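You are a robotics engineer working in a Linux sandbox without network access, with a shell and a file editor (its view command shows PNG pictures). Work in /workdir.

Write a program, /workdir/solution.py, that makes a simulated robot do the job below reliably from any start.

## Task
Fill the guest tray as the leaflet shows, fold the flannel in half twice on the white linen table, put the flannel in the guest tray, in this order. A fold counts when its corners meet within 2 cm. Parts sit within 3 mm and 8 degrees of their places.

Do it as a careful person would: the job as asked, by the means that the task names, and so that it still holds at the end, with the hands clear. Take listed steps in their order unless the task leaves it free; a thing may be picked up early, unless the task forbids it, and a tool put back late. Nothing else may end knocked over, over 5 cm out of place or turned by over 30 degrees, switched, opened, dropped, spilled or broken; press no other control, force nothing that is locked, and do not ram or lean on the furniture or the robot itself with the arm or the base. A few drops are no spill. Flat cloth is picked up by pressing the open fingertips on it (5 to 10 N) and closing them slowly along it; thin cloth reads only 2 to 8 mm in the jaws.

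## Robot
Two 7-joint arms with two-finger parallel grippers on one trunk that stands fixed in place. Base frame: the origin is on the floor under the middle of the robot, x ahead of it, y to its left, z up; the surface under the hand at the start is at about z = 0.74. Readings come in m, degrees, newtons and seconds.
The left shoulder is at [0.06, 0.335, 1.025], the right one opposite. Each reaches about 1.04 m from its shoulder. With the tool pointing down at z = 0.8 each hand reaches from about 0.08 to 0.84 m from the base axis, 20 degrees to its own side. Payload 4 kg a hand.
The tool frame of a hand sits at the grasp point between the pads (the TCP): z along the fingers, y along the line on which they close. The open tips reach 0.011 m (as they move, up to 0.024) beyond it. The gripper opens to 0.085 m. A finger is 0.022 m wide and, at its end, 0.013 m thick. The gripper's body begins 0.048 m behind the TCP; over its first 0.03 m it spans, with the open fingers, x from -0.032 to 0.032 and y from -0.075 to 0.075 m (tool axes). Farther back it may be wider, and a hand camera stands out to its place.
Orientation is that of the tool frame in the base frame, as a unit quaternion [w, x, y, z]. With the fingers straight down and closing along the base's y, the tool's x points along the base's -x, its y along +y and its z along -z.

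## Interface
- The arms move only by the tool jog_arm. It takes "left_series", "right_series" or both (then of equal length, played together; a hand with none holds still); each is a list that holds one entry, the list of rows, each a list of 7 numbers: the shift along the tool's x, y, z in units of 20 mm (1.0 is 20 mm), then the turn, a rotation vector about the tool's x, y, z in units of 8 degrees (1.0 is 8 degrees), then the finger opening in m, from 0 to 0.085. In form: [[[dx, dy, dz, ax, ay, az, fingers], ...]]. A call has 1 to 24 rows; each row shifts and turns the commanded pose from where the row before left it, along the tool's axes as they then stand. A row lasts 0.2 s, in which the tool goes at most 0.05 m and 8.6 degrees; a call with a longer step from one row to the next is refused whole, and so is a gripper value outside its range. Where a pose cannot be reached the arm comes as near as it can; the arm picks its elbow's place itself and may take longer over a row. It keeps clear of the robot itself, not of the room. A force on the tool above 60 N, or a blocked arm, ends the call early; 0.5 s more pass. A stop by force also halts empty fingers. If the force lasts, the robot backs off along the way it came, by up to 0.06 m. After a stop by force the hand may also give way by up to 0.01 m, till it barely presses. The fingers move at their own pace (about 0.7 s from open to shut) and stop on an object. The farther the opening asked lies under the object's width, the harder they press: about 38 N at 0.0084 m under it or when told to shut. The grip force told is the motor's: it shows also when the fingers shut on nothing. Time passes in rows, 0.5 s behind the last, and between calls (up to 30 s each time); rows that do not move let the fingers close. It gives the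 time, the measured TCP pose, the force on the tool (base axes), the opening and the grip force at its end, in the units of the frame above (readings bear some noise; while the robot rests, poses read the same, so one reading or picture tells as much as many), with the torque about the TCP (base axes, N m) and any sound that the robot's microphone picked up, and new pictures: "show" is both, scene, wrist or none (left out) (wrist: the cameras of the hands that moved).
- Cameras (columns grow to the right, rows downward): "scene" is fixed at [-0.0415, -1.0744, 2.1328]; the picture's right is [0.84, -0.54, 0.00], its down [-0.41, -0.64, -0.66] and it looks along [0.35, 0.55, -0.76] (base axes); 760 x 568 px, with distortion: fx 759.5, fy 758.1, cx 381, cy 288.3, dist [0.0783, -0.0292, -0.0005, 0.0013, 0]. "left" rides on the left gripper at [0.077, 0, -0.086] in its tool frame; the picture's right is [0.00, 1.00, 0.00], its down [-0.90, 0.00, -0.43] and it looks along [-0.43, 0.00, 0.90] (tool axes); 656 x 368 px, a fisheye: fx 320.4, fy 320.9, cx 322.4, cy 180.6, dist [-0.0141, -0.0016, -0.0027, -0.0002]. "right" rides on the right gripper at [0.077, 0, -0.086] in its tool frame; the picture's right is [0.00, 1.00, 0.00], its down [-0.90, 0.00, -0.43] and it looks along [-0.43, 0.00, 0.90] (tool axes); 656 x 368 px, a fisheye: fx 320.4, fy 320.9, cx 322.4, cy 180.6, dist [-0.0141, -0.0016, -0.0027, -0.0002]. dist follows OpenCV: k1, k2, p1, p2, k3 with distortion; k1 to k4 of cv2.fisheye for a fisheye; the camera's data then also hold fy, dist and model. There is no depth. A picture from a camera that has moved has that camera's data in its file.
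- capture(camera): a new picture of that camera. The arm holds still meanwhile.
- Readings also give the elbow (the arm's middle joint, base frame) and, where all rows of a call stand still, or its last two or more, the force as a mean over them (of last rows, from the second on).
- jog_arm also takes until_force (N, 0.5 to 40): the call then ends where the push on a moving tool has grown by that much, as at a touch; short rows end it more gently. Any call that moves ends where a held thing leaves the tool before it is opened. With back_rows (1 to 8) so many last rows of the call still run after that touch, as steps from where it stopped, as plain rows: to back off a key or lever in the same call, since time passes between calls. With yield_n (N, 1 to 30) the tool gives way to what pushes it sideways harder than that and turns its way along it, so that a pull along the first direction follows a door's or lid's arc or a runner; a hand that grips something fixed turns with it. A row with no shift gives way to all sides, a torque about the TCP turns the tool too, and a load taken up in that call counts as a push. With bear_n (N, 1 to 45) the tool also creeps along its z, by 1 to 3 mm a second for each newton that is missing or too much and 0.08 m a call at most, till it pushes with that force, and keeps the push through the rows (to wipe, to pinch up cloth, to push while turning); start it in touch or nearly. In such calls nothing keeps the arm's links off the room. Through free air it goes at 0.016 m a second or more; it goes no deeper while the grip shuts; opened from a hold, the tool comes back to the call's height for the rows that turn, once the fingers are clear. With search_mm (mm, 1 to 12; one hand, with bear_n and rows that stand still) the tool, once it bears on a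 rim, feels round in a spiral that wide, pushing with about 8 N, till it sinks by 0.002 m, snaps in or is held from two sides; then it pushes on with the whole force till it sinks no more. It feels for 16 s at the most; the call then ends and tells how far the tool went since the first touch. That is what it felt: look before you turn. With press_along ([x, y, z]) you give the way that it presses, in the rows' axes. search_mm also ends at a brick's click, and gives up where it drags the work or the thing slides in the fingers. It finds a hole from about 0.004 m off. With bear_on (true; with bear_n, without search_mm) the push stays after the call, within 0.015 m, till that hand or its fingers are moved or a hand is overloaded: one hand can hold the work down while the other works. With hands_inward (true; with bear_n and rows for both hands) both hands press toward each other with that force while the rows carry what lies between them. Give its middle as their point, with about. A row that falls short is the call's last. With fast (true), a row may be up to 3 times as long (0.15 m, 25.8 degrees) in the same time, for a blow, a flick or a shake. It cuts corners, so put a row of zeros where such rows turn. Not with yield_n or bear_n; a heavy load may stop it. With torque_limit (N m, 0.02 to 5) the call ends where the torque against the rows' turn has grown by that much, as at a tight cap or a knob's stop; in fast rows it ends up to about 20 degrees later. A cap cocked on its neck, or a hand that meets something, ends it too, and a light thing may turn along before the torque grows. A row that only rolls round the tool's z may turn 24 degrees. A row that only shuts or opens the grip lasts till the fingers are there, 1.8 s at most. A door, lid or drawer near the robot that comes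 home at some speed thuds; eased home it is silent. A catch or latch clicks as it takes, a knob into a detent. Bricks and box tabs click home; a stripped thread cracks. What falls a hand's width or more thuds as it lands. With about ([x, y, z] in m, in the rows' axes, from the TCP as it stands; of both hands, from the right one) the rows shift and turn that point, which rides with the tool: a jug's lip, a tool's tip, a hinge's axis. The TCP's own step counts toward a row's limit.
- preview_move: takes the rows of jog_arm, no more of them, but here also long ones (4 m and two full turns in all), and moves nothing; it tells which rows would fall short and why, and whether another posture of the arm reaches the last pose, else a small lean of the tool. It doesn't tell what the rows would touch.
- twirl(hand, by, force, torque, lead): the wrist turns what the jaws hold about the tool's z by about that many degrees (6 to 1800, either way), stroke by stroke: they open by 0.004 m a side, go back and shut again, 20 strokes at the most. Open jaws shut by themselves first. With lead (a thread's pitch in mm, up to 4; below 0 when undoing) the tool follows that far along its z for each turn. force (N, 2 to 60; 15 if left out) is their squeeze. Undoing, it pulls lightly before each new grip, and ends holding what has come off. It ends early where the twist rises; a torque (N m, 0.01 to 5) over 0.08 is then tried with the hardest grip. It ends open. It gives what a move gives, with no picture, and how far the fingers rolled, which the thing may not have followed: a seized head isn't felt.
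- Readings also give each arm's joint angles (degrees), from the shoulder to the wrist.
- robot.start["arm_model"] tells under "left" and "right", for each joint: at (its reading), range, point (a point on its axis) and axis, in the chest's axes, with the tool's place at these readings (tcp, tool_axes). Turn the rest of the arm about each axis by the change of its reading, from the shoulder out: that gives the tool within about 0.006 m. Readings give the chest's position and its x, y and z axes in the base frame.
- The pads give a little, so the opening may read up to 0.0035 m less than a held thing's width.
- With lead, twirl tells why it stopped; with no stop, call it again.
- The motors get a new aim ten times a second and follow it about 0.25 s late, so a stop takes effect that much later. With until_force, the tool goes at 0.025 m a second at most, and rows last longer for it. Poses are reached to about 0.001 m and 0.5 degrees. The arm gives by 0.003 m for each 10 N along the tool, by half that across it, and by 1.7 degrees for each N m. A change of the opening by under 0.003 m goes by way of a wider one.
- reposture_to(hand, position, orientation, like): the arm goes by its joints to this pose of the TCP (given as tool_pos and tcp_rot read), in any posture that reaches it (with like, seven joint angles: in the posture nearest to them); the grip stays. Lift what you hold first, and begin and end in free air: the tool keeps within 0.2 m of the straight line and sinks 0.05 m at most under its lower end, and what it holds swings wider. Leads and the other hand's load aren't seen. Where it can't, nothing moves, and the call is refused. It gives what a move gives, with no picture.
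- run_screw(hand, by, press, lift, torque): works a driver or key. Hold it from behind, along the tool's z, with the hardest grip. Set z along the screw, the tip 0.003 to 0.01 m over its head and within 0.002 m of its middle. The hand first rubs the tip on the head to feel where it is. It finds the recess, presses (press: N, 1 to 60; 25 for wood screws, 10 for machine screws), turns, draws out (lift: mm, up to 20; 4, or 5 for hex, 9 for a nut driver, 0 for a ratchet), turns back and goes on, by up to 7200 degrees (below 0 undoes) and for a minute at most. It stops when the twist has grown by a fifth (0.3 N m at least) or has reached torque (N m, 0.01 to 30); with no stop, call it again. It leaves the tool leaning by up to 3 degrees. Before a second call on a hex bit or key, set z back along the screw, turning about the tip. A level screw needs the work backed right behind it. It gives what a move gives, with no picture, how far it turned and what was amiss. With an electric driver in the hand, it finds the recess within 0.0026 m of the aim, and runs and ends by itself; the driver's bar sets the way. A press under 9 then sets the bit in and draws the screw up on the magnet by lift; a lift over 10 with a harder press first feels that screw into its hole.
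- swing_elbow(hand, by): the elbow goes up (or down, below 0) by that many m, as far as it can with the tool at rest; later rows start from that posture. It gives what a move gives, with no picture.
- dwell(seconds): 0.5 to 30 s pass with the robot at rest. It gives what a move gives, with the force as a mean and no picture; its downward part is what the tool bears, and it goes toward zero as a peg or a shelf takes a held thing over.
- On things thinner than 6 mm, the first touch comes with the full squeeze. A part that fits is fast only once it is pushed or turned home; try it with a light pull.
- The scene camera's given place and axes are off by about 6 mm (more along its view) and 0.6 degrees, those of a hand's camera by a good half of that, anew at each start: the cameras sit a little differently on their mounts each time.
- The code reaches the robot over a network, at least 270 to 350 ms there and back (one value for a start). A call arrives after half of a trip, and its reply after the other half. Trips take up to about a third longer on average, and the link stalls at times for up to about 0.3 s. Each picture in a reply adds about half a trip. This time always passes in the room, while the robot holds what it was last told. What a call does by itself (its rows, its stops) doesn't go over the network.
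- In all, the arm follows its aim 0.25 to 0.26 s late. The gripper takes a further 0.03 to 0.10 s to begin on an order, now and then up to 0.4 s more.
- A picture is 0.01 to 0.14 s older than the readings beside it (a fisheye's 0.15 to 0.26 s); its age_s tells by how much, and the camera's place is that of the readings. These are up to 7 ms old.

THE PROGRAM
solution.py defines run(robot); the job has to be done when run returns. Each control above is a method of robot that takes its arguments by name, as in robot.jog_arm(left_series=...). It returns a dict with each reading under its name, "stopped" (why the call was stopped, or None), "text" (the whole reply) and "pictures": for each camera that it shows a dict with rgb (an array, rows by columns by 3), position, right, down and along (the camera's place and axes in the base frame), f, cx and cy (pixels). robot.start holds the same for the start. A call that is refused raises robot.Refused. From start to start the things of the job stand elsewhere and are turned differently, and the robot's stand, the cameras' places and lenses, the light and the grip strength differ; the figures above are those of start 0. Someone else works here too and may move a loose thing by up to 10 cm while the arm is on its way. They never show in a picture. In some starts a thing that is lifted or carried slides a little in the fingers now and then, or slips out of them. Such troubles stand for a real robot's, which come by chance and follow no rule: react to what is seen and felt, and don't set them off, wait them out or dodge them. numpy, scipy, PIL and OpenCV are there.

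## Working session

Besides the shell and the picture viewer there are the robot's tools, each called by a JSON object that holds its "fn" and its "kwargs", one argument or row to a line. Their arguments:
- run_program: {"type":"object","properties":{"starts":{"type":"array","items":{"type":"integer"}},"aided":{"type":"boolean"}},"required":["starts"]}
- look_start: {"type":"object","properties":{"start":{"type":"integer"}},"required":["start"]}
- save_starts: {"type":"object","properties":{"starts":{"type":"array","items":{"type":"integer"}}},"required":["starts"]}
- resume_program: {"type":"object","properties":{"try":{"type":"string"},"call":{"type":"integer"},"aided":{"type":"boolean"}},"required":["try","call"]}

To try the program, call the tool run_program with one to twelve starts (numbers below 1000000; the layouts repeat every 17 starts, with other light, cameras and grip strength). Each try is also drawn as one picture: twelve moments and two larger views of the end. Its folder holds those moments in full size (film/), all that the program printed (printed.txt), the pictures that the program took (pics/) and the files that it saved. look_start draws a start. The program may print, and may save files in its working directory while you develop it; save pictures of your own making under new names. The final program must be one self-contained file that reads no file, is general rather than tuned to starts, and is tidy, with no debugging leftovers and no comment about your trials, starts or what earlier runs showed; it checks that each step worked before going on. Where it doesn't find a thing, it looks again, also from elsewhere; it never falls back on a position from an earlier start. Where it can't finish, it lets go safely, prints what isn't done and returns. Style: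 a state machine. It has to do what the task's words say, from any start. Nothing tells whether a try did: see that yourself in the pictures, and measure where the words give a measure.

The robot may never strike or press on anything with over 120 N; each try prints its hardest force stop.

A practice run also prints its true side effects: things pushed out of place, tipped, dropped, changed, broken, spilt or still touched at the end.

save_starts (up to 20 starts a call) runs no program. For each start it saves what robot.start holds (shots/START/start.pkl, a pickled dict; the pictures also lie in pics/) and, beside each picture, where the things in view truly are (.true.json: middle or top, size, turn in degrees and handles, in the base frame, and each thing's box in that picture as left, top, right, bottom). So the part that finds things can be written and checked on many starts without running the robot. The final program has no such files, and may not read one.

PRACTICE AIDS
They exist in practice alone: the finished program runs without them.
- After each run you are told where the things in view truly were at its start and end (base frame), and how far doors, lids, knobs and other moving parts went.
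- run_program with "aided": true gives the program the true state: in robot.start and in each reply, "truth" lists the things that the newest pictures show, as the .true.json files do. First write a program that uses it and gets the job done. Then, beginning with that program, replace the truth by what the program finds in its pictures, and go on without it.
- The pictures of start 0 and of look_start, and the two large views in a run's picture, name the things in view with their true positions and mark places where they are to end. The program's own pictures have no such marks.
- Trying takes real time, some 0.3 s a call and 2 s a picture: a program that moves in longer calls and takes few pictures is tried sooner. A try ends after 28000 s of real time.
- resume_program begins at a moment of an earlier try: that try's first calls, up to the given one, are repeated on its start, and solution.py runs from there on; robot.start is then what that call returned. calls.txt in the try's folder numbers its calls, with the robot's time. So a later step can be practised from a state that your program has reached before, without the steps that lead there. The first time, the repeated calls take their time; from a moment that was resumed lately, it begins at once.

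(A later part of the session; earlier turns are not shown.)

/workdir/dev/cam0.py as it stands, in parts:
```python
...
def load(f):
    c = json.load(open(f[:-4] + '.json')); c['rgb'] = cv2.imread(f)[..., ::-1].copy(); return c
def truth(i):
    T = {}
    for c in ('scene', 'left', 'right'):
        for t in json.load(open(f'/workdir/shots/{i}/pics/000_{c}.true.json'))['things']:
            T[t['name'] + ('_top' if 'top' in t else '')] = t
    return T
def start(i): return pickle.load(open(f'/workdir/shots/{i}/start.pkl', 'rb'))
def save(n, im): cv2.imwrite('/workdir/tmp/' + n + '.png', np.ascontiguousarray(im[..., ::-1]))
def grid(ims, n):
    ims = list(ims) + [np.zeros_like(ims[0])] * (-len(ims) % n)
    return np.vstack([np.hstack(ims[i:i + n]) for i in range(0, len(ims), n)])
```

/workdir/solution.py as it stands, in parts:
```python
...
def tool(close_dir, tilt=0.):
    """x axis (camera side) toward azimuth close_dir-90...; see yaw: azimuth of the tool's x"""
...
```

View /workdir/tmp/a.png

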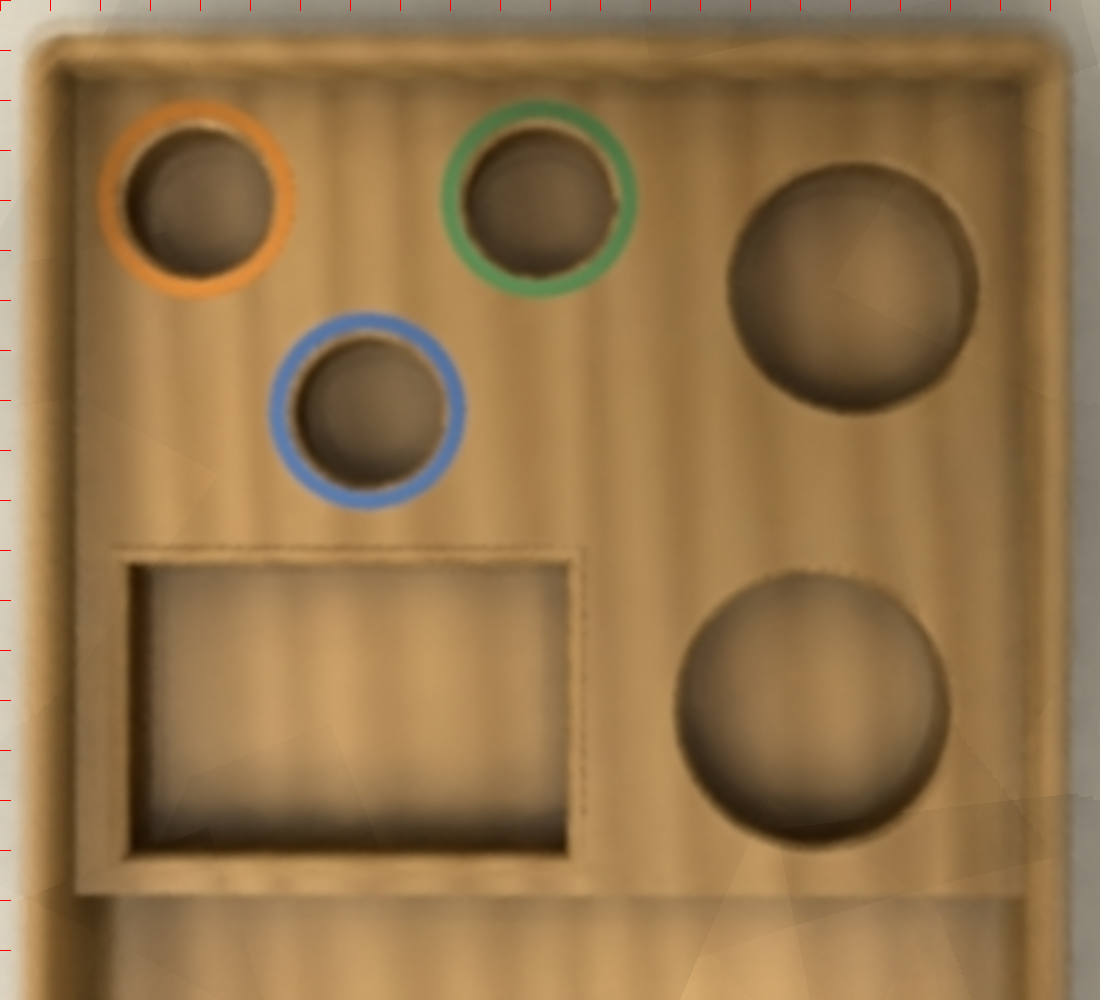

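View /workdir/tmp/b.png

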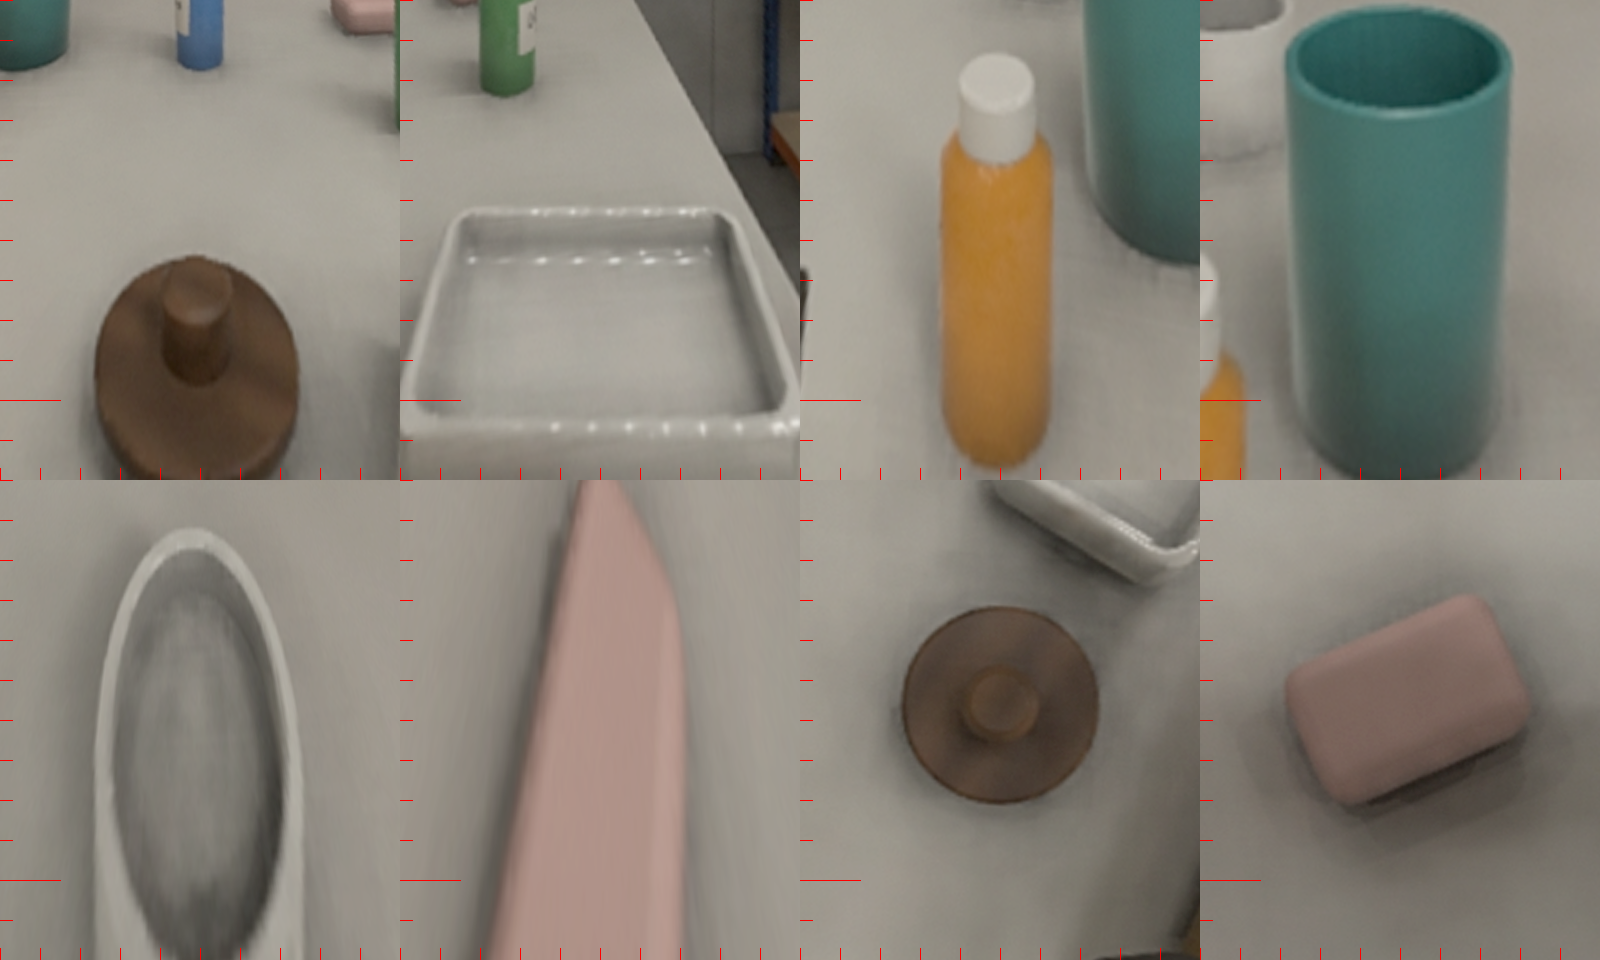

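```bash
cd /workdir
cat > dev/p1_geometry.py <<'EOF'
"""Fills the guest tray, folds the flannel twice and lays it into the tray.

Everything is found anew with the two hand cameras, which are first calibrated on
the tray.  Lengths are in metres and angles in degrees, in the base frame.
"""
from collections import namedtuple
from dataclasses import dataclass, field
from itertools import product

import cv2
import numpy as np
from scipy.spatial.transform import Rotation

# ---------------------------------------------------------------------------
# Geometry
# ---------------------------------------------------------------------------

TABLE = 0.74
UP = np.array([0.0, 0.0, 1.0])
SIDE = {"left": 1, "right": -1}
OTHER = {"left": "right", "right": "left"}


def rot(axis, degrees):
    c, s = np.cos(np.radians(degrees)), np.sin(np.radians(degrees))
    i, j = {"x": (1, 2), "y": (2, 0), "z": (0, 1)}[axis]
    turn = np.eye(3)
    turn[i, i], turn[i, j], turn[j, i], turn[j, j] = c, -s, s, c
    return turn


def heading(degrees):
    return np.array([np.cos(np.radians(degrees)), np.sin(np.radians(degrees)), 0.0])


def azimuth(vector):
    return float(np.degrees(np.arctan2(vector[1], vector[0])))


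def wrap(degrees, period=360.0):
    return (degrees + period / 2) % period - period / 2


def unit(vector):
    return vector / (np.linalg.norm(vector, axis=-1, keepdims=True) + 1e-12)


def on_table(xy, height=0.0):
    return np.array([xy[0], xy[1], TABLE + height])


class Pose:
    """A rigid placement: position p and rotation matrix R."""

    def __init__(self, p=(0, 0, 0), R=np.eye(3)):
        self.p, self.R = np.array(p, float), R

    def __call__(self, points):
        return np.asarray(points) @ self.R.T + self.p

    def __mul__(self, other):
        return Pose(self(other.p), self.R @ other.R)

    def inverse(self):
        return Pose(-self.p @ self.R, self.R.T)

    def shifted(self, shift):
        return Pose(self.p + shift, self.R)

    def raised(self, height):
        return self.shifted(UP * height)

    @property
    def yaw(self):
        return azimuth(self.R[:, 0])

    @property
    def lean(self):
        return float(np.degrees(np.arccos(np.clip(self.R[2, 2], -1, 1))))

    def angle_to(self, other):
        cosine = (np.trace(self.R.T @ other.R) - 1) / 2
        return float(np.degrees(np.arccos(np.clip(cosine, -1, 1))))


def upright(xy, yaw=0.0, height=0.0):
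    return Pose(on_table(xy, height), rot("z", yaw))


def pointing(facing, tilt=0.0, roll=0.0):
    """Tool rotation: fingers down, camera side towards the azimuth `facing`.

    `tilt` swings the fingers towards the camera side, `roll` to the left of it.
    """
    return rot("z", facing) @ rot("x", roll) @ rot("y", -tilt) @ np.diag([1.0, -1.0, -1.0])


# ---------------------------------------------------------------------------
# The things of the job
# ---------------------------------------------------------------------------

# An upright prism over a rounded rectangle; `wall` makes it hollow.
Prism = namedtuple("Prism", "half_x half_y corner top wall", defaults=[0.0])
# Where the pads take a part, in its frame: the height of their lowest corner, the
# place, the azimuths the hand may face (None: any), the width held and a price.
Grip = namedtuple("Grip", "low xy facings width price")


def cylinder(radius, top, wall=0.0):
    return Prism(radius, radius, radius, top, wall)


def loop(half_x, half_y, corner, z, spacing=0.003):
    """Evenly spaced points round a rounded rectangle at the height z."""
    turn = np.radians(np.arange(0.5, 360, 1.0))
    rays = np.c_[np.cos(turn), np.sin(turn)]
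    line = np.sign(rays) * [half_x - corner, half_y - corner] + corner * rays
    line = np.vstack([line, line[:1]])
    along = np.r_[0, np.cumsum(np.linalg.norm(np.diff(line, axis=0), axis=1))]
    at = np.linspace(0, along[-1], max(16, int(along[-1] / spacing)), endpoint=False)
    return np.c_[np.interp(at, along, line[:, 0]), np.interp(at, along, line[:, 1]), np.full(len(at), z)]


def circle(radius, z):
    return loop(radius, radius, radius, z, 0.002)


def lathe(*profile):
    return np.vstack([circle(radius, z) for radius, z in profile])


@dataclass
class Part:
    name: str
    seat: tuple               # (u, v, z) of its foot in the tray's frame
    depth: float              # how far its foot sinks under the mouth of its seat
    bodies: list              # convex point clouds whose outlines show in pictures
    rims: list                # closed edges that show from above
    prisms: list              # what the hand has to keep clear of
    grips: list
    hue: str = ""
    oblong: bool = False
    pose: Pose = field(default=None, repr=False)

    @property
    def height(self):
        return max(prism.top for prism in self.prisms)


def bottle(name, u, v):
    return Part(f"{name} bottle", (u, v, 0.006), 0.012,
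                [lathe((0.013, 0.0), (0.014, 0.002), (0.014, 0.059), (0.0125, 0.064), (0.009, 0.067)),
                 lathe((0.0095, 0.067), (0.0095, 0.079))], [],
                [cylinder(0.014, 0.065), cylinder(0.0095, 0.08)],
                [Grip(0.030, (0, 0), None, 0.028, 0.0), Grip(0.039, (0, 0), None, 0.028, 0.3)], name)


def leaflet_steps():
    """The parts in the order of the leaflet's steps; within a step the order is free."""
    jar = Part("jar", (0.1324, -0.0607, 0.006), 0.012,
               [lathe((0.023, 0.0), (0.024, 0.002), (0.024, 0.0455))],
               [circle(0.024, 0.0455), circle(0.0208, 0.0455)], [cylinder(0.024, 0.046)],
               [Grip(0.017, (0, 0), None, 0.048, 0.0), Grip(0.026, (0, 0), None, 0.048, 0.3)])
    lid = Part("lid", (0.1324, -0.0607, 0.045), 0.007,
               [lathe((0.02, 0.0), (0.025, 0.007), (0.025, 0.014)), lathe((0.0085, 0.015), (0.0085, 0.029))], [],
               [cylinder(0.025, 0.015), cylinder(0.0085, 0.03)],
               [Grip(0.017, (0, 0), None, 0.017, 0.0)], "brown")
    tumbler = Part("tumbler", (0.0479, -0.0524, 0.006), 0.012,
                   [lathe((0.0255, 0.0), (0.0265, 0.002), (0.0283, 0.084))], [], [cylinder(0.0285, 0.085)],
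                   [Grip(0.045, (0, 0), None, 0.056, 0.0), Grip(0.06, (0, 0), None, 0.056, 0.3)], "teal")
    dish = Part("dish", (0.048, 0.0404, 0.006), 0.012,
                [np.vstack([loop(0.043, 0.028, 0.009, z) for z in (0.002, 0.025)])],
                [loop(0.043, 0.028, 0.009, 0.025), loop(0.039, 0.024, 0.005, 0.025)],
                [Prism(0.043, 0.028, 0.009, 0.026, 0.004), Prism(0.043, 0.028, 0.009, 0.012)],
                [Grip(0.0145, (x, 0), (0, 180), 0.056, abs(x) * 30) for x in (0, -0.014, 0.014, -0.024, 0.024)]
                + [Grip(0.0145, (x, y), (0, 180), 0.004, 0.8 + abs(x) * 30)
                   for x in (0, -0.015, 0.015) for y in (-0.026, 0.026)]
                + [Grip(0.0145, (x, 0), (90, -90), 0.004, 1.2) for x in (-0.041, 0.041)], oblong=True)
    soap = Part("soap", (0.048, 0.0404, 0.018), 0.014,
                [np.vstack([loop(0.028 - inset, 0.018 - inset, 0.007 - inset, z) for inset, z in
                            ((0.0045, 0.0), (0.0015, 0.002), (0, 0.006), (0, 0.016), (0.0015, 0.02), (0.0045, 0.022))])],
                [], [Prism(0.028, 0.018, 0.007, 0.022)],
                [Grip(0.009, (x, 0), (0, 180), 0.036, abs(x) * 40) for x in (0, -0.012, 0.012)]
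                + [Grip(0.009, (0, 0), (90, -90), 0.056, 0.2)], "pink", oblong=True)
    bottles = [bottle("green", 0.1502, 0.002), bottle("blue", 0.1078, 0.0363), bottle("orange", 0.1502, 0.0706)]
    return [bottles, [jar], [lid], [tumbler], [dish], [soap]]


# The tray's frame: u runs from the flannel's compartment to the pockets, v to the left.
TRAY_HALF = np.array([0.1802, 0.1005])
TRAY_FLOOR = 0.006
COMPARTMENT = np.array([-0.081, 0.0, TRAY_FLOOR])
RINGS = {"orange": (0.1502, 0.0706), "green": (0.1502, 0.002), "blue": (0.1078, 0.0363)}
RING_HEIGHT = 0.0184
TRAY_PRISMS = [((0, 0, 0), Prism(0.18, 0.1, 0.006, 0.028, 0.006)),
               ((0, 0, 0), Prism(0.18, 0.1, 0.006, TRAY_FLOOR)),
               ((0.093, 0, 0), Prism(0.081, 0.094, 0.0, 0.018))]
LEAFLET_FOOT = 0.46           # the leaflet stands at least this far behind the table's edge
LEAFLET_SLOPE = 0.55          # and leans back by this much for each metre of height
EOF
cat > dev/p2_plan.py <<'EOF'


# ---------------------------------------------------------------------------
# The arms and the hands
# ---------------------------------------------------------------------------

UPPER_ARM, FOREARM, WRIST_TO_TCP = 0.421, 0.314, 0.3095
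CAMERA = np.array([0.077, 0.0, -0.086])
CAMERA_AXIS = unit(np.array([-0.43, 0.0, 0.903]))
WIDE = 0.085
PAD_HALF = 0.011


def shoulder(hand):
    return np.array([0.06, 0.335 * SIDE[hand], 1.025])


def posture(hand, tool):
    """The joint angles with the elbow up, and the wrist's distance from the shoulder."""
    mirror = np.diag([1.0, -SIDE[hand], 1.0])
    wrist = mirror @ (tool.p - WRIST_TO_TCP * tool.R[:, 2] - shoulder(hand))
    span = np.linalg.norm(wrist)
    bend = np.arccos(np.clip((span ** 2 - UPPER_ARM ** 2 - FOREARM ** 2) / (2 * UPPER_ARM * FOREARM), -1, 1))
    lift = np.arccos(wrist[2] / span) - np.arctan2(FOREARM * np.sin(bend), UPPER_ARM + FOREARM * np.cos(bend))
    q1, q2, q4 = azimuth(wrist), np.degrees(lift), np.degrees(bend)
    rest = (rot("z", q1) @ rot("y", q2 + q4)).T @ mirror @ tool.R @ mirror @ rot("z", 180)
    q5 = wrap(-azimuth(rest[:, 2]), 180)
    rest = rot("z", q5) @ rest
    q6 = np.degrees(np.arctan2(rest[0, 2], rest[2, 2]))
    q7 = -azimuth((rot("y", -q6) @ rest)[:, 0])
    return np.array([q1, q2, 0.0, q4, q5, q6, q7]), span


def strain(hand, tool):
    """How awkward a tool pose is for the arm: near 0 when easy, infinite when out of reach."""
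    q, span = posture(hand, tool)
    roll = abs(q[6]) if abs(q[5]) > 30 else abs(wrap(q[4] + q[6]))
    if not 0.28 < span < 0.725 or abs(q[5]) > 110 or roll > 150 or abs(q[0]) > 85:
        return np.inf
    excess = np.array([(span - 0.70) / 0.02, (0.34 - span) / 0.06, (abs(q[5]) - 95) / 15,
                       (15 - abs(q[5])) / 25, (roll - 100) / 40, (abs(q[4]) - 50) / 50])
    return float(np.sum(np.maximum(excess, 0) ** 2) + 0.1 * (roll / 100) ** 2)


def tip_reach(opening):
    """How far the fingertips reach beyond the TCP."""
    return np.sqrt(0.0575 ** 2 - (opening / 2 - 0.0055) ** 2) - 0.033


def hand_boxes(opening):
    """The hand as boxes (x, y and z ranges) in the tool's frame."""
    y, tip = opening / 2, tip_reach(opening)
    finger = [((-PAD_HALF, PAD_HALF), (y, y + 0.013), (tip - 0.04, tip)),
              ((-0.016, 0.016), (y, y + 0.029), (tip - 0.057, tip - 0.04)),
              ((-0.014, 0.014), (0.055, 0.073), (-0.09, -0.032))]
    mirrored = [(xs, (-ys[1], -ys[0]), zs) for xs, ys, zs in finger]
    return finger + mirrored + [((-0.02, 0.02), (-0.05, 0.05), (-0.068, -0.046)),
                                ((-0.032, 0.032), (-0.04, 0.04), (-0.095, -0.068)),
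                                ((-0.053, -0.028), (-0.018, 0.018), (-0.112, -0.075)),
                                ((0.058, 0.094), (-0.016, 0.016), (-0.11, -0.076)),
                                ((0.03, 0.079), (-0.048, 0.048), (-0.153, -0.133)),
                                ((-0.038, 0.038), (-0.038, 0.038), (-0.2, -0.095))]


def hand_points(opening):
    """Points all over the hand's surface."""
    points = []
    for box in hand_boxes(opening):
        spacing = 0.012 if box[2][1] > -0.06 else 0.024
        ticks = [np.linspace(low, high, int(np.ceil((high - low) / spacing - 0.1)) + 1) for low, high in box]
        points += [point for point in product(*ticks) if any(c in ends for c, ends in zip(point, box))]
    return np.array(points)


def facing_of(tool):
    """The azimuth of the hand's camera side, whatever the tilt."""
    return azimuth(tool.R[:, 1]) + 90


def sweep(hand, start, goal, wrist_roll=None):
    """Poses from start to goal that turn the way round which the last joint allows."""
    def bearing(tool):
        return azimuth(tool.p - WRIST_TO_TCP * tool.R[:, 2] - shoulder(hand))

    first, last = (wrap(facing_of(tool) - bearing(tool)) for tool in (start, goal))
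    if wrist_roll is not None and abs(first) > 110 and first * wrist_roll * SIDE[hand] > 0:
        first -= 360 * np.sign(first)
    turn = last - first + wrap(bearing(goal) - bearing(start))
    rest = Rotation.from_matrix((rot("z", turn) @ start.R).T @ goal.R).as_rotvec()
    count = int(max(abs(turn) / 30, np.linalg.norm(goal.p - start.p) / 0.12, np.linalg.norm(rest) / 0.5)) + 1
    return [Pose(start.p + s * (goal.p - start.p),
                 rot("z", s * turn) @ start.R @ Rotation.from_rotvec(s * rest).as_matrix())
            for s in np.arange(1, count + 1) / count]


# ---------------------------------------------------------------------------
# Planning a carry
# ---------------------------------------------------------------------------

TILTS = (0, 15, 25, 35, 45, 55)
CRUISE = TABLE + 0.115        # the hand and its load pass over everything at this height
PICK_PLAY, PLACE_PLAY = 0.018, 0.007   # how much wider than the part the fingers open

Carry = namedtuple("Carry", "price hand grip pick place seat")


def distance_to(prism, points):
    """The distance of points, given in the prism's frame, from it (below 0 inside)."""
    over = np.abs(points[..., :2]) - [prism.half_x - prism.corner, prism.half_y - prism.corner]
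    side = np.linalg.norm(np.maximum(over, 0), axis=-1) + np.minimum(over.max(-1), 0) - prism.corner
    if prism.wall:
        side = np.abs(side + prism.wall / 2) - prism.wall / 2
    above = points[..., 2] - prism.top
    return np.hypot(np.maximum(side, 0), np.maximum(above, 0)) + np.minimum(np.maximum(side, above), 0)


class Clutter:
    """What stands on the table, as the hand has to see it."""

    def __init__(self, table_edge):
        self.table_edge = table_edge
        self.items = []

    def add(self, pose, prisms, slack=0.0):
        """`slack` tells how much nearer than usual the hand may come."""
        self.items += [(pose, prism, slack) for prism in prisms]

    def clearance(self, points, target):
        """The least distance from each set of points (..., n, 3) to anything."""
        height = points[..., 2] - TABLE
        foot = max(self.table_edge + LEAFLET_FOOT, target[0] + 0.045)
        least = np.minimum(height + 0.008, 0.87 * (foot + LEAFLET_SLOPE * height - points[..., 0]))
        for pose, prism, slack in self.items:
            if np.linalg.norm((pose.p - target)[:2]) < 0.25 + max(prism[:2]):
                least = np.minimum(least, distance_to(prism, pose.inverse()(points)) + slack)
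        return least.min(-1)


def grasp(grip, facing, tilt):
    """The tool's pose in the part's frame."""
    R = pointing(facing, tilt)
    bite = 0.011 if grip.low > 0.02 else 0.006
    height = grip.low + bite * np.cos(np.radians(tilt)) + PAD_HALF * np.sin(np.radians(tilt))
    return Pose(np.array([*grip.xy, height]) - (tip_reach(grip.width) - bite) * R[:, 2], R)


def aloft(tool, part_pose):
    """The tool lifted till the part in it is at cruising height."""
    return tool.raised(CRUISE - part_pose.p[2])


def grasp_prices(hand, part, pose, tools, opening, clutter):
    """The price of each tool pose for taking the part at `pose`, or leaving it there."""
    prices = np.array([max(strain(hand, tool), strain(hand, aloft(tool, pose))) for tool in tools])
    usable = np.flatnonzero(np.isfinite(prices))
    if len(usable):
        shape = hand_points(opening)
        points = np.array([tools[i](shape) for i in usable])
        room = clutter.clearance(points, pose.p)
        inside = np.min([distance_to(prism, pose.inverse()(points)).min(-1) for prism in part.prisms], axis=0)
        prices[usable] += np.where((room < 0.003) | (inside < 0.001), np.inf,
                                   (np.maximum(0.013 - room, 0) / 0.006) ** 2)
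    return prices


def plan_carry(hand, part, source, seats, clutter):
    """The cheapest way for a hand to bring the part from `source` to one of the poses `seats`."""
    options = []
    for grip, tilt in product(part.grips, TILTS):
        facings = grip.facings or np.arange(0, 360, 10)
        holds = [grasp(grip, facing, tilt) for facing in facings]
        picks = [source * hold for hold in holds]
        pick_prices = grasp_prices(hand, part, source, picks, min(WIDE, grip.width + PICK_PLAY), clutter)
        if not np.isfinite(pick_prices).any():
            continue
        for seat in seats:
            places = [seat.raised(part.drop) * hold for hold in holds]
            place_prices = grasp_prices(hand, part, seat, places, grip.width + PLACE_PLAY, clutter)
            pairs = ([(i, i) for i in range(len(holds))] if grip.facings else
                     product(np.argsort(pick_prices)[:4], np.argsort(place_prices)[:4]))
            for i, j in pairs:
                turn = abs(wrap(facing_of(picks[i]) - facing_of(places[j])))
                price = grip.price + tilt / 50 + turn / 400 + pick_prices[i] + place_prices[j]
                if np.isfinite(price):
                    goal = Pose(seat.p, places[j].R @ holds[i].R.T)
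                    options.append(Carry(price, hand, grip, picks[i], places[j], goal))
    for option in sorted(options, key=lambda option: option.price):
        way = sweep(hand, aloft(option.pick, source), aloft(option.place, option.seat))
        if all(np.isfinite(strain(hand, tool)) for tool in way):
            return option
    return None
EOF
sed -i 's/    oblong: bool = False/    oblong: bool = False\n    drop: float = 0.0         # it is let go this far over its seat/; s/"pink", oblong=True)/"pink", oblong=True, drop=0.0065)/' dev/p1_geometry.py
cat > dev/build.sh <<'EOF'
cd /workdir && cat dev/p[1-9]_*.py > solution.py && cp solution.py dev/sol.py
EOF
cat > dev/t_plan.py <<'EOF'
import sys,time; sys.path.insert(0,'/workdir/dev')
from cam0 import truth
from sol import *
NAMES={'green bottle':'small lotion bottle','blue bottle':'small conditioner bottle','orange bottle':'small shampoo bottle','jar':'cotton pad jar','lid':'jar lid','tumbler':'rinsing tumbler','dish':'guest soap dish','soap':'guest soap'}
def d(c): 
    if c is None: return '-'
    return '%s %.1f t%.0f w%.0f(%.0f,%.0f)'%(c.hand[0],c.price,180-c.pick.lean,c.grip.width*1000,c.grip.xy[0]*1000,c.grip.xy[1]*1000)
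if __name__=='__main__':
  for i in (map(int,sys.argv[1:]) if sys.argv[1:] else range(17)):
    T=truth(i); t=T['guest tray']; tray=upright(t['centre'],t['yaw']+90); xe=T['white linen table_top']['top'][0]-.35
    steps=leaflet_steps(); parts=[p for s in steps for p in s]
    for p in parts: p.pose=upright(T[NAMES[p.name]]['centre'],T[NAMES[p.name]]['yaw'])
    order=sorted(steps[0],key=lambda p:-np.linalg.norm(tray(p.seat)[:2]-shoulder('right')[:2]))+parts[3:]
    t0=time.time(); out=[]
    for p in order:
        cl=Clutter(xe)
        for o,pr in TRAY_PRISMS: cl.add(tray*Pose(o),[pr],.008 if not pr.wall else .002)
        cl.add(upright(T['flannel']['centre']),[cylinder(.11,.06)])
        for q in parts:
            if q is not p: cl.add(q.pose,q.prisms,.008 if (p.name,q.name) in(('lid','jar'),('soap','dish')) else 0)
        seats=[tray*Pose(p.seat,rot('z',a)) for a in ((90,-90) if p.oblong else (0,))]
        c=plan_carry('right',p,p.pose,seats,cl); s=p.name[:4]+': '+d(c)
        if c is None or c.price>3:
            st=tray*Pose(COMPARTMENT,rot('z',90))
            a=plan_carry('right',p,p.pose,[st,st*Pose(R=rot('z',180))],cl)
            s+='  [stage %s, %s / %s]'%(d(a),d(plan_carry('right',p,st,seats,cl)),d(plan_carry('left',p,st,seats,cl)))
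        out.append(s); p.pose=seats[0]
    print(i,'%.1fs'%(time.time()-t0),' | '.join(out))
EOF
sh dev/build.sh; python3 - <<'EOF'
import sys; sys.path.insert(0,'/workdir/dev')
from sol import *
print(posture('right',Pose([0.6724, -0.0648, 0.896],Rotation.from_quat([0.748, 0.627, 0.168,-0.141]).as_matrix())), '[12.6, 48.8, -0.5, 64.9, -26.9, 58.9, 79.7]')
print(posture('left',Pose([.45,.45,1.0],pointing(0))),'[-16  16   2  96  -1  68  18]')
print(posture('left',Pose([0.6324,0.4928,0.8505],pointing(0,0,-25))),'[-28  57  -1  56 -22  80  34]', len(hand_points(.04)))
EOF
python3 dev/t_plan.py
```

```text
(array([ 13.34519489,  49.01790109,   0.        ,  64.51182806,
       -27.29834912,  58.90721125,  79.33931381]), np.float64(0.6241872334914333)) [12.6, 48.8, -0.5, 64.9, -26.9, 58.9, 79.7]
(array([-16.42930145,  16.05974309,   0.        ,  96.42196055,
         0.        ,  67.51829637,  16.42930145]), np.float64(0.49625119647210925)) [-16  16   2  96  -1  68  18]
(array([-26.75694387,  56.876163  ,   0.        ,  56.39445342,
       -22.57348214,  79.43961159,  33.44478627]), np.float64(0.649744874795718)) [-28  57  -1  56 -22  80  34] 644
0 5.4s oran: r 0.7 t25 w28(0,0) | gree: r 0.6 t15 w28(0,0) | blue: r 0.4 t15 w28(0,0) | jar: r 1.1 t25 w48(0,0) | lid: r 0.3 t15 w17(0,0) | tumb: r 0.0 t0 w56(0,0) | dish: r 2.5 t15 w4(15,26) | soap: -  [stage r 0.2 t0 w36(0,0), r 3.4 t55 w56(0,0) / l 1.5 t25 w36(12,0)]
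1 7.5s oran: r 2.3 t35 w28(0,0) | gree: r 1.4 t35 w28(0,0) | blue: r 0.8 t35 w28(0,0) | jar: r 1.4 t35 w48(0,0) | lid: r 0.6 t25 w17(0,0) | tumb: r 0.3 t15 w56(0,0) | dish: -  [stage r 0.4 t0 w56(0,0), - / l 1.9 t15 w4(15,26)] | soap: -  [stage r 0.2 t0 w36(0,0), r 3.7 t55 w56(0,0) / l 1.7 t25 w36(12,0)]
2 6.1s blue: r 0.0 t0 w28(0,0) | gree: r 0.4 t15 w28(0,0) | oran: r 0.2 t0 w28(0,0) | jar: r 0.9 t15 w48(0,0) | lid: r 0.1 t0 w17(0,0) | tumb: r 0.0 t0 w56(0,0) | dish: r 1.9 t15 w4(-15,-26) | soap: r 1.8 t25 w36(-12,0)
3 9.1s oran: r 0.6 t25 w28(0,0) | gree: r 0.3 t15 w28(0,0) | blue: r 0.4 t15 w28(0,0) | jar: r 1.1 t15 w48(0,0) | lid: r 0.0 t0 w17(0,0) | tumb: r 0.0 t0 w56(0,0) | dish: r 3.1 t15 w4(-15,26)  [stage r 0.3 t0 w56(0,0), r 2.6 t15 w4(-15,26) / l 2.0 t15 w4(15,26)] | soap: -  [stage r 0.2 t0 w36(0,0), r 5.4 t55 w56(0,0) / l 1.9 t25 w36(12,0)]
4 7.4s oran: r 1.3 t35 w28(0,0) | gree: r 0.8 t35 w28(0,0) | blue: r 0.5 t25 w28(0,0) | jar: r 1.8 t25 w48(0,0) | lid: r 0.5 t25 w17(0,0) | tumb: r 0.3 t15 w56(0,0) | dish: -  [stage r 0.2 t0 w56(0,0), - / l 1.8 t35 w4(0,26)] | soap: -  [stage r 0.3 t0 w36(0,0), r 2.5 t55 w56(0,0) / l 1.4 t35 w36(12,0)]
5 5.6s blue: r 0.0 t0 w28(0,0) | gree: r 0.0 t0 w28(0,0) | oran: r 0.5 t15 w28(0,0) | jar: r 0.9 t15 w48(0,0) | lid: r 0.3 t15 w17(0,0) | tumb: r 0.8 t35 w56(0,0) | dish: r 2.5 t15 w4(-15,-26) | soap: r 1.7 t25 w36(12,0)
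6 5.8s gree: r 0.1 t0 w28(0,0) | blue: r 0.5 t15 w28(0,0) | oran: r 0.2 t0 w28(0,0) | jar: r 0.9 t15 w48(0,0) | lid: r 0.1 t0 w17(0,0) | tumb: r 0.4 t15 w56(0,0) | dish: r 2.0 t15 w56(-24,0) | soap: r 3.8 t15 w36(-12,0)  [stage r 0.8 t15 w56(0,0), r 1.4 t25 w36(12,0) / -]
7 5.0s oran: r 1.1 t25 w28(0,0) | gree: r 0.7 t25 w28(0,0) | blue: r 0.5 t25 w28(0,0) | jar: r 1.0 t15 w48(0,0) | lid: r 0.3 t15 w17(0,0) | tumb: r 0.1 t0 w56(0,0) | dish: r 2.7 t15 w4(15,-26) | soap: -  [stage r 0.2 t0 w36(0,0), r 5.0 t55 w56(0,0) / l 1.9 t25 w36(12,0)]
8 4.7s oran: r 0.5 t15 w28(0,0) | gree: r 0.5 t15 w28(0,0) | blue: r 0.3 t15 w28(0,0) | jar: r 1.2 t15 w48(0,0) | lid: r 0.5 t25 w17(0,0) | tumb: r 0.0 t0 w56(0,0) | dish: r 2.2 t15 w56(24,0) | soap: r 2.3 t25 w36(-12,0)
9 6.0s oran: r 0.6 t25 w28(0,0) | gree: r 0.5 t15 w28(0,0) | blue: r 0.7 t15 w28(0,0) | jar: r 0.9 t25 w48(0,0) | lid: r 0.2 t0 w17(0,0) | tumb: r 0.0 t0 w56(0,0) | dish: r 2.9 t15 w4(-15,26) | soap: r 3.1 t55 w56(0,0)  [stage r 0.3 t0 w36(0,0), r 4.6 t55 w56(0,0) / l 2.2 t25 w36(12,0)]
10 5.8s oran: r 0.6 t25 w28(0,0) | gree: r 0.3 t15 w28(0,0) | blue: r 0.3 t15 w28(0,0) | jar: r 1.0 t15 w48(0,0) | lid: r 0.3 t15 w17(0,0) | tumb: r 0.5 t25 w56(0,0) | dish: r 2.7 t15 w4(-15,26) | soap: -  [stage r 0.2 t0 w36(0,0), r 2.9 t55 w56(0,0) / l 1.5 t25 w36(12,0)]
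11 6.2s blue: r 0.0 t0 w28(0,0) | gree: r 0.2 t0 w28(0,0) | oran: r 0.3 t0 w28(0,0) | jar: r 0.9 t15 w48(0,0) | lid: r 0.1 t0 w17(0,0) | tumb: r 0.3 t15 w56(0,0) | dish: r 2.4 t15 w4(15,26) | soap: r 2.1 t25 w36(12,0)
12 9.5s oran: r 0.6 t15 w28(0,0) | gree: r 0.4 t15 w28(0,0) | blue: r 0.3 t0 w28(0,0) | jar: r 1.0 t15 w48(0,0) | lid: r 0.0 t0 w17(0,0) | tumb: r 0.3 t15 w56(0,0) | dish: r 3.4 t0 w4(-15,-26)  [stage r 0.1 t0 w56(0,0), r 2.6 t15 w4(-15,26) / l 1.9 t15 w4(15,26)] | soap: r 5.5 t55 w56(0,0)  [stage r 0.2 t0 w36(0,0), - / l 1.6 t25 w36(12,0)]
13 5.8s oran: r 0.8 t25 w28(0,0) | gree: r 0.6 t25 w28(0,0) | blue: r 0.6 t25 w28(0,0) | jar: r 1.0 t25 w48(0,0) | lid: r 0.3 t15 w17(0,0) | tumb: r 0.0 t0 w56(0,0) | dish: r 2.8 t15 w4(-15,26) | soap: -  [stage r 0.3 t0 w36(0,0), r 3.1 t55 w56(0,0) / l 1.6 t25 w36(12,0)]
14 8.2s oran: r 0.8 t25 w28(0,0) | gree: r 0.5 t15 w28(0,0) | blue: r 0.3 t15 w28(0,0) | jar: r 1.0 t15 w48(0,0) | lid: r 0.3 t15 w17(0,0) | tumb: r 0.0 t0 w56(0,0) | dish: r 3.6 t15 w4(-15,26)  [stage r 0.3 t0 w56(0,0), r 2.7 t15 w4(-15,26) / l 1.9 t15 w4(15,26)] | soap: -  [stage r 0.2 t0 w36(0,0), r 3.0 t55 w56(0,0) / l 1.5 t25 w36(12,0)]
15 8.5s oran: r 4.4 t45 w28(0,0)  [stage r 0.3 t15 w28(0,0), r 1.3 t55 w28(0,0) / l 0.7 t25 w28(0,0)] | gree: r 1.1 t45 w28(0,0) | blue: r 1.4 t45 w28(0,0) | jar: r 1.5 t45 w48(0,0) | lid: r 0.7 t35 w17(0,0) | tumb: r 0.5 t25 w56(0,0) | dish: -  [stage r 0.5 t15 w56(0,0), - / l 1.9 t15 w4(15,26)] | soap: -  [stage r 0.7 t15 w56(0,0), r 3.7 t55 w56(0,0) / l 2.1 t35 w36(12,0)]
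16 5.7s oran: r 0.7 t25 w28(0,0) | gree: r 0.3 t15 w28(0,0) | blue: r 0.6 t25 w28(0,0) | jar: r 0.9 t15 w48(0,0) | lid: r 0.4 t15 w17(0,0) | tumb: r 0.0 t0 w56(0,0) | dish: r 2.7 t15 w4(15,-26) | soap: r 5.7 t55 w56(0,0)  [stage r 0.3 t0 w36(0,0), r 5.1 t55 w56(0,0) / l 2.4 t25 w36(12,0)]
```

```bash
cd /workdir && cat > dev/p3_view.py <<'EOF'


# ---------------------------------------------------------------------------
# Pictures
# ---------------------------------------------------------------------------

def gaze(target, facing, distance, slant=0.0):
    """The tool pose whose camera looks at `target`; `slant` swings the look towards `facing`."""
    R = pointing(facing, np.degrees(np.arcsin(-CAMERA_AXIS[0])) + slant)
    return Pose(np.asarray(target) - R @ (distance * CAMERA_AXIS + CAMERA), R)


class Camera:
    """What is learnt about one hand camera: how it sits on its mount, and its colour cast."""

    def __init__(self):
        self.mount = np.zeros(6)
        self.white = None


def nudge(step):
    """The small motion given by a shift and a rotation vector."""
    return Pose(step[:3], Rotation.from_rotvec(step[3:]).as_matrix())


class View:
    """One picture of a hand camera."""

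    def __init__(self, picture, camera, tool, opening):
        self.rgb, self.camera, self.tool = np.asarray(picture["rgb"]), camera, tool
        self.given = Pose(picture["position"], np.array([picture[k] for k in ("right", "down", "along")]).T)
        self.focal = np.array([picture["f"], picture["fy"]])
        self.centre = np.array([picture["cx"], picture["cy"]])
        self.warp = np.r_[np.asarray(picture["dist"])[::-1], 1.0]
        red, green, blue = cv2.split(np.log(cv2.GaussianBlur(self.rgb.astype(np.float32), (0, 0), 0.7) + 6))
        self.tones = np.dstack([(red + green + blue) / 3, red - green, (red + green) / 2 - blue])
        self.opening = opening
        self.clear = self.clear_of_hand()

    @property
    def pose(self):
        return self.given * nudge(self.camera.mount)

    def project(self, points, mount=None):
        pose = self.pose if mount is None else self.given * nudge(mount)
        local = pose.inverse()(points)
        radius = np.hypot(local[..., 0], local[..., 1]) + 1e-12
        angle = np.arctan2(radius, local[..., 2])
        bent = angle * np.polyval(self.warp, np.minimum(angle, 1.3) ** 2)
        return local[..., :2] * (bent / radius)[..., None] * self.focal + self.centre

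    def silhouette(self, clouds, grow=0):
        """The pixels covered by convex clouds of points."""
        mask = np.zeros(self.rgb.shape[:2], np.uint8)
        for cloud in clouds:
            cv2.fillConvexPoly(mask, cv2.convexHull(np.round(self.project(cloud)).astype(np.int32)), 1)
        return cv2.dilate(mask, np.ones((2 * grow + 1,) * 2, np.uint8)) > 0

    def clear_of_hand(self):
        """The pixels that show the room rather than the hand or the lens's rim."""
        y, tip = self.opening / 2, tip_reach(self.opening)
        clouds = [self.tool(list(product(*box))) for box in hand_boxes(self.opening)[:6]]
        clouds.append(self.tool(list(product((-0.02, 0.02), (-0.035, 0.035), (-0.052, -0.07)))))
        for side in (-1, 1):
            link = [(x, side * at, z) for x in (-0.019, 0.019) for at, z in
                    ((y, tip - 0.044), (y + 0.014, tip - 0.044), (0.006, -0.077), (0.02, -0.077))]
            clouds.append(self.tool(link))
        rows, columns = np.indices(self.rgb.shape[:2])
        inside = np.hypot(columns - self.centre[0], rows - self.centre[1]) < 315
        inside[:3] = inside[-3:] = False
        return inside & ~self.silhouette(clouds, 4 if self.camera.mount.any() else 14)

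    def sample(self, image, pixels):
        flat = pixels.reshape(-1, 2).astype(np.float32)
        padded = np.resize(flat, (-(-len(flat) // 1024), 1024, 2))
        values = cv2.remap(image, padded[..., 0], padded[..., 1], cv2.INTER_LINEAR)
        return values.reshape(-1, *image.shape[2:])[:len(flat)].reshape(pixels.shape[:-1] + image.shape[2:])

    def sees(self, pixels, mask=None):
        return self.sample((self.clear if mask is None else mask).astype(np.uint8), pixels) > 0
EOF
cat > dev/p6_motion.py <<'EOF'


# ---------------------------------------------------------------------------
# Moving
# ---------------------------------------------------------------------------

PARK = {hand: Pose((0.42, 0.5 * side, 1.02), pointing(0)) for hand, side in SIDE.items()}


class Setback(Exception):
    """A step did not turn out as it should."""


class Arms:
    """The robot's controls, in terms of poses."""

    def __init__(self, robot):
        self.robot, self.reply = robot, robot.start
        self.cameras = {hand: Camera() for hand in SIDE}
        self.opening = {hand: min(WIDE, self.gap(hand)) for hand in SIDE}
        self.aim = {hand: self.tool(hand) for hand in SIDE}

    def tool(self, hand):
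        w, x, y, z = self.reply[f"{hand}_tcp_rot"]
        return Pose(self.reply[f"{hand}_tool_pos"], Rotation.from_quat([x, y, z, w]).as_matrix())

    def gap(self, hand):
        return self.reply[f"{hand}_finger_gap"]

    def joints(self, hand):
        return self.reply[f"{hand}_joint angles"]

    def view(self, hand):
        return View(self.reply["pictures"][hand], self.cameras[hand], self.tool(hand), self.gap(hand))

    def take(self, reply, hands, aims=None):
        """Notes a reply.  The commanded pose is not told, so it is tracked against the readings."""
        self.reply = reply
        for hand in hands:
            tool = self.tool(hand)
            near = aims and np.linalg.norm(aims[hand].p - tool.p) < 0.003
            self.aim[hand] = Pose((aims[hand].p + tool.p) / 2, tool.R) if near else tool

    def follow(self, ways, step=0.04, still=0, look=False, **options):
        """Moves the hands together through their waypoints and tells whether they got to the end.

        A waypoint is a pose, or a pose and the opening to have on the way to it.
        """
        poses = {hand: self.aim[hand] for hand in ways}
        rows = {hand: [] for hand in ways}
        for points in zip(*ways.values()):
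            legs = {}
            for hand, point in zip(ways, points):
                goal, opening = point if isinstance(point, tuple) else (point, self.opening[hand])
                legs[hand] = (goal.p - poses[hand].p, Rotation.from_matrix(poses[hand].R.T @ goal.R).as_rotvec())
                self.opening[hand] = opening
            count = max(1, *(int(np.ceil(max(np.linalg.norm(shift) / step, np.linalg.norm(turn) / np.radians(8))))
                             for shift, turn in legs.values()))
            for (hand, (shift, turn)), _ in product(legs.items(), range(count)):
                local = np.r_[poses[hand].R.T @ shift, turn] / count
                poses[hand] = poses[hand] * nudge(local)
                rows[hand].append(([*(local[:3] / 0.02), *(np.degrees(local[3:]) / 8), self.opening[hand]], poses[hand]))
        for hand in ways:
            rows[hand] += [([0] * 6 + [self.opening[hand]], poses[hand])] * max(still, 3 * look)
        total = len(rows[hand])
        calls = np.array_split(np.arange(total), -(-total // 24))
        for call in calls:
            series = {f"{hand}_series": [[[float(v) for v in rows[hand][i][0]] for i in call]] for hand in ways}
            if look and call is calls[-1]:
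                series["show"] = "wrist"
            aims = {hand: rows[hand][call[-1]][1] for hand in ways}
            self.take(self.robot.jog_arm(**series, **options), ways, aims)
            astray = any(np.linalg.norm(self.tool(hand).p - aim.p) > 0.012 or self.tool(hand).angle_to(aim) > 4
                         for hand, aim in aims.items())
            if self.reply["stopped"] or (astray and "bear_n" not in options):
                return False
        return True

    def move(self, ways, **options):
        if not self.follow(ways, **options):
            raise Setback(self.reply["stopped"] or "an arm fell short")

    def touch(self, hand, goal, force=3.0):
        """Moves slowly towards `goal` and tells whether something was met on the way."""
        return not self.follow({hand: [goal]}, step=0.01, until_force=force)

    def grip(self, hand, opening, still=2, look=False):
        self.follow({hand: [(self.aim[hand], opening)]}, still=still, look=look)

    def way_to(self, hand, goal, floor=0.0):
        """Waypoints to `goal` that keep the TCP at the height `floor` or above on the way."""
        start = self.aim[hand]
        high = [pose.raised(max(0.0, floor - pose.p[2])) for pose in (start, goal)]
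        q = self.joints(hand)
        way = sweep(hand, *high, wrist_roll=q[6] + q[4] * np.cos(np.radians(q[5])))
        return [high[0]] * (floor > start.p[2]) + way + [goal] * (floor > goal.p[2])

    def travel(self, goals, floor=CRUISE + 0.035, opening=None, look=False):
        """Takes the hands to their goals through free air, mending an arm's posture if need be."""
        ways = {hand: self.way_to(hand, goal, floor) for hand, goal in goals.items()}
        length = max(map(len, ways.values()))
        ways = {hand: [(pose, self.opening[hand] if opening is None else opening)
                       for pose in way + way[-1:] * (length - len(way))] for hand, way in ways.items()}
        arrived = self.follow(ways, look=look)
        if self.reply["stopped"]:
            raise Setback(self.reply["stopped"])
        if any([self.mend_posture(hand, goal, floor, arrived) for hand, goal in goals.items()]) or not arrived:
            self.move({hand: [goal] for hand, goal in goals.items()}, look=look)

    def mend_posture(self, hand, goal, floor, arrived):
        """Raises a drooping elbow and unwinds a twisted wrist; tells whether the arm was moved."""
        q = self.joints(hand)
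        if arrived and abs(q[2]) < 65 and abs(q[4]) < 125 and abs(q[6]) < 165:
            return False
        self.take(self.robot.swing_elbow(hand=hand, by=0.4), [hand])
        q = self.joints(hand)
        high = goal.raised(max(0.0, floor + 0.05 - goal.p[2]))
        if abs(q[4]) < 125 and abs(q[6]) < 165 and (arrived or self.follow({hand: self.way_to(hand, goal, floor)})):
            return True
        self.follow({hand: [self.aim[hand].raised(max(0.0, floor + 0.05 - self.aim[hand].p[2]))]})
        x, y, z, w = Rotation.from_matrix(high.R).as_quat()
        try:
            self.take(self.robot.reposture_to(hand=hand, position=high.p.tolist(), orientation=[w, x, y, z],
                                              like=posture(hand, high)[0].tolist()), [hand])
        except self.robot.Refused as refusal:
            raise Setback(f"the {hand} arm cannot get there ({refusal})")
        return True
EOF
sh dev/build.sh; python3 - <<'EOF'
import sys,glob; sys.path.insert(0,'/workdir/dev')
from sol import *
from cam0 import *
S=start(14); S0=S
cam=Camera()
class R: start=S
a=Arms(R); v=a.view('right')
m=v.clear; im=v.rgb.copy(); im[~m]=im[~m]//2+np.array([100,0,0],np.uint8)
p=pickle.load(open('tmp/p019.pkl','rb')); a.cameras['right'].mount=-p[-6:]; v2=a.view('right'); m=v2.clear; im2=v.rgb.copy(); im2[~m]=im2[~m]//2+np.array([100,0,0],np.uint8)
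# coverage of candidate views
X,Y=np.meshgrid(np.arange(1.0,.3,-.002),np.arange(.7,-.7,-.002),indexing='ij'); P=np.dstack([X,Y,X*0+.76])
def cov(tool):
    c=dict(S['pictures']['right']); Rm=tool.R@np.array([[0,1,0],[-.903,0,-.43],[-.43,0,.903]]).T
    c.update(position=tool(CAMERA),right=Rm[:,0],down=Rm[:,1],along=Rm[:,2]); v=View(c,cam,tool,.085); return v.sees(v.project(P))
out=[]
for vs in ([gaze((.62,-.42,.74),90,.45,-5),gaze((.56,-.3,.74),0,.45,0),gaze((.62,-.14,.74),90,.42,0)],[gaze((.62,.24,.74),-90,.45,0),gaze((.56,.15,.74),0,.42,0),gaze((.62,.24,.74),-90,.45,0)]):
    o=(np.dstack([cov(t) for t in vs])*200).astype(np.uint8)
    print([(t.p.round(2),round(strain('right' if t.p[1]<0 else 'left',t),2)) for t in vs])
    for i in range(17):
        for k,t in truth(i).items():
            if 'centre' in t: cv2.circle(o,(int((.7-t['centre'][1])/.002),int((1-t['centre'][0])/.002)),2,(255,255,255) if 'tray' not in k else (0,0,0),-1)
    out.append(cv2.resize(o,(656,368)))
save('a',grid([im,im2]+out,2))
EOF
```

```text
[(array([ 0.62, -0.42,  1.08]), 0.37), (array([ 0.53, -0.3 ,  1.08]), 0.0), (array([ 0.62, -0.17,  1.05]), 0.08)]
[(array([0.62, 0.27, 1.08]), 0.09), (array([0.53, 0.15, 1.05]), 0.01), (array([0.62, 0.27, 1.08]), 0.09)]
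```

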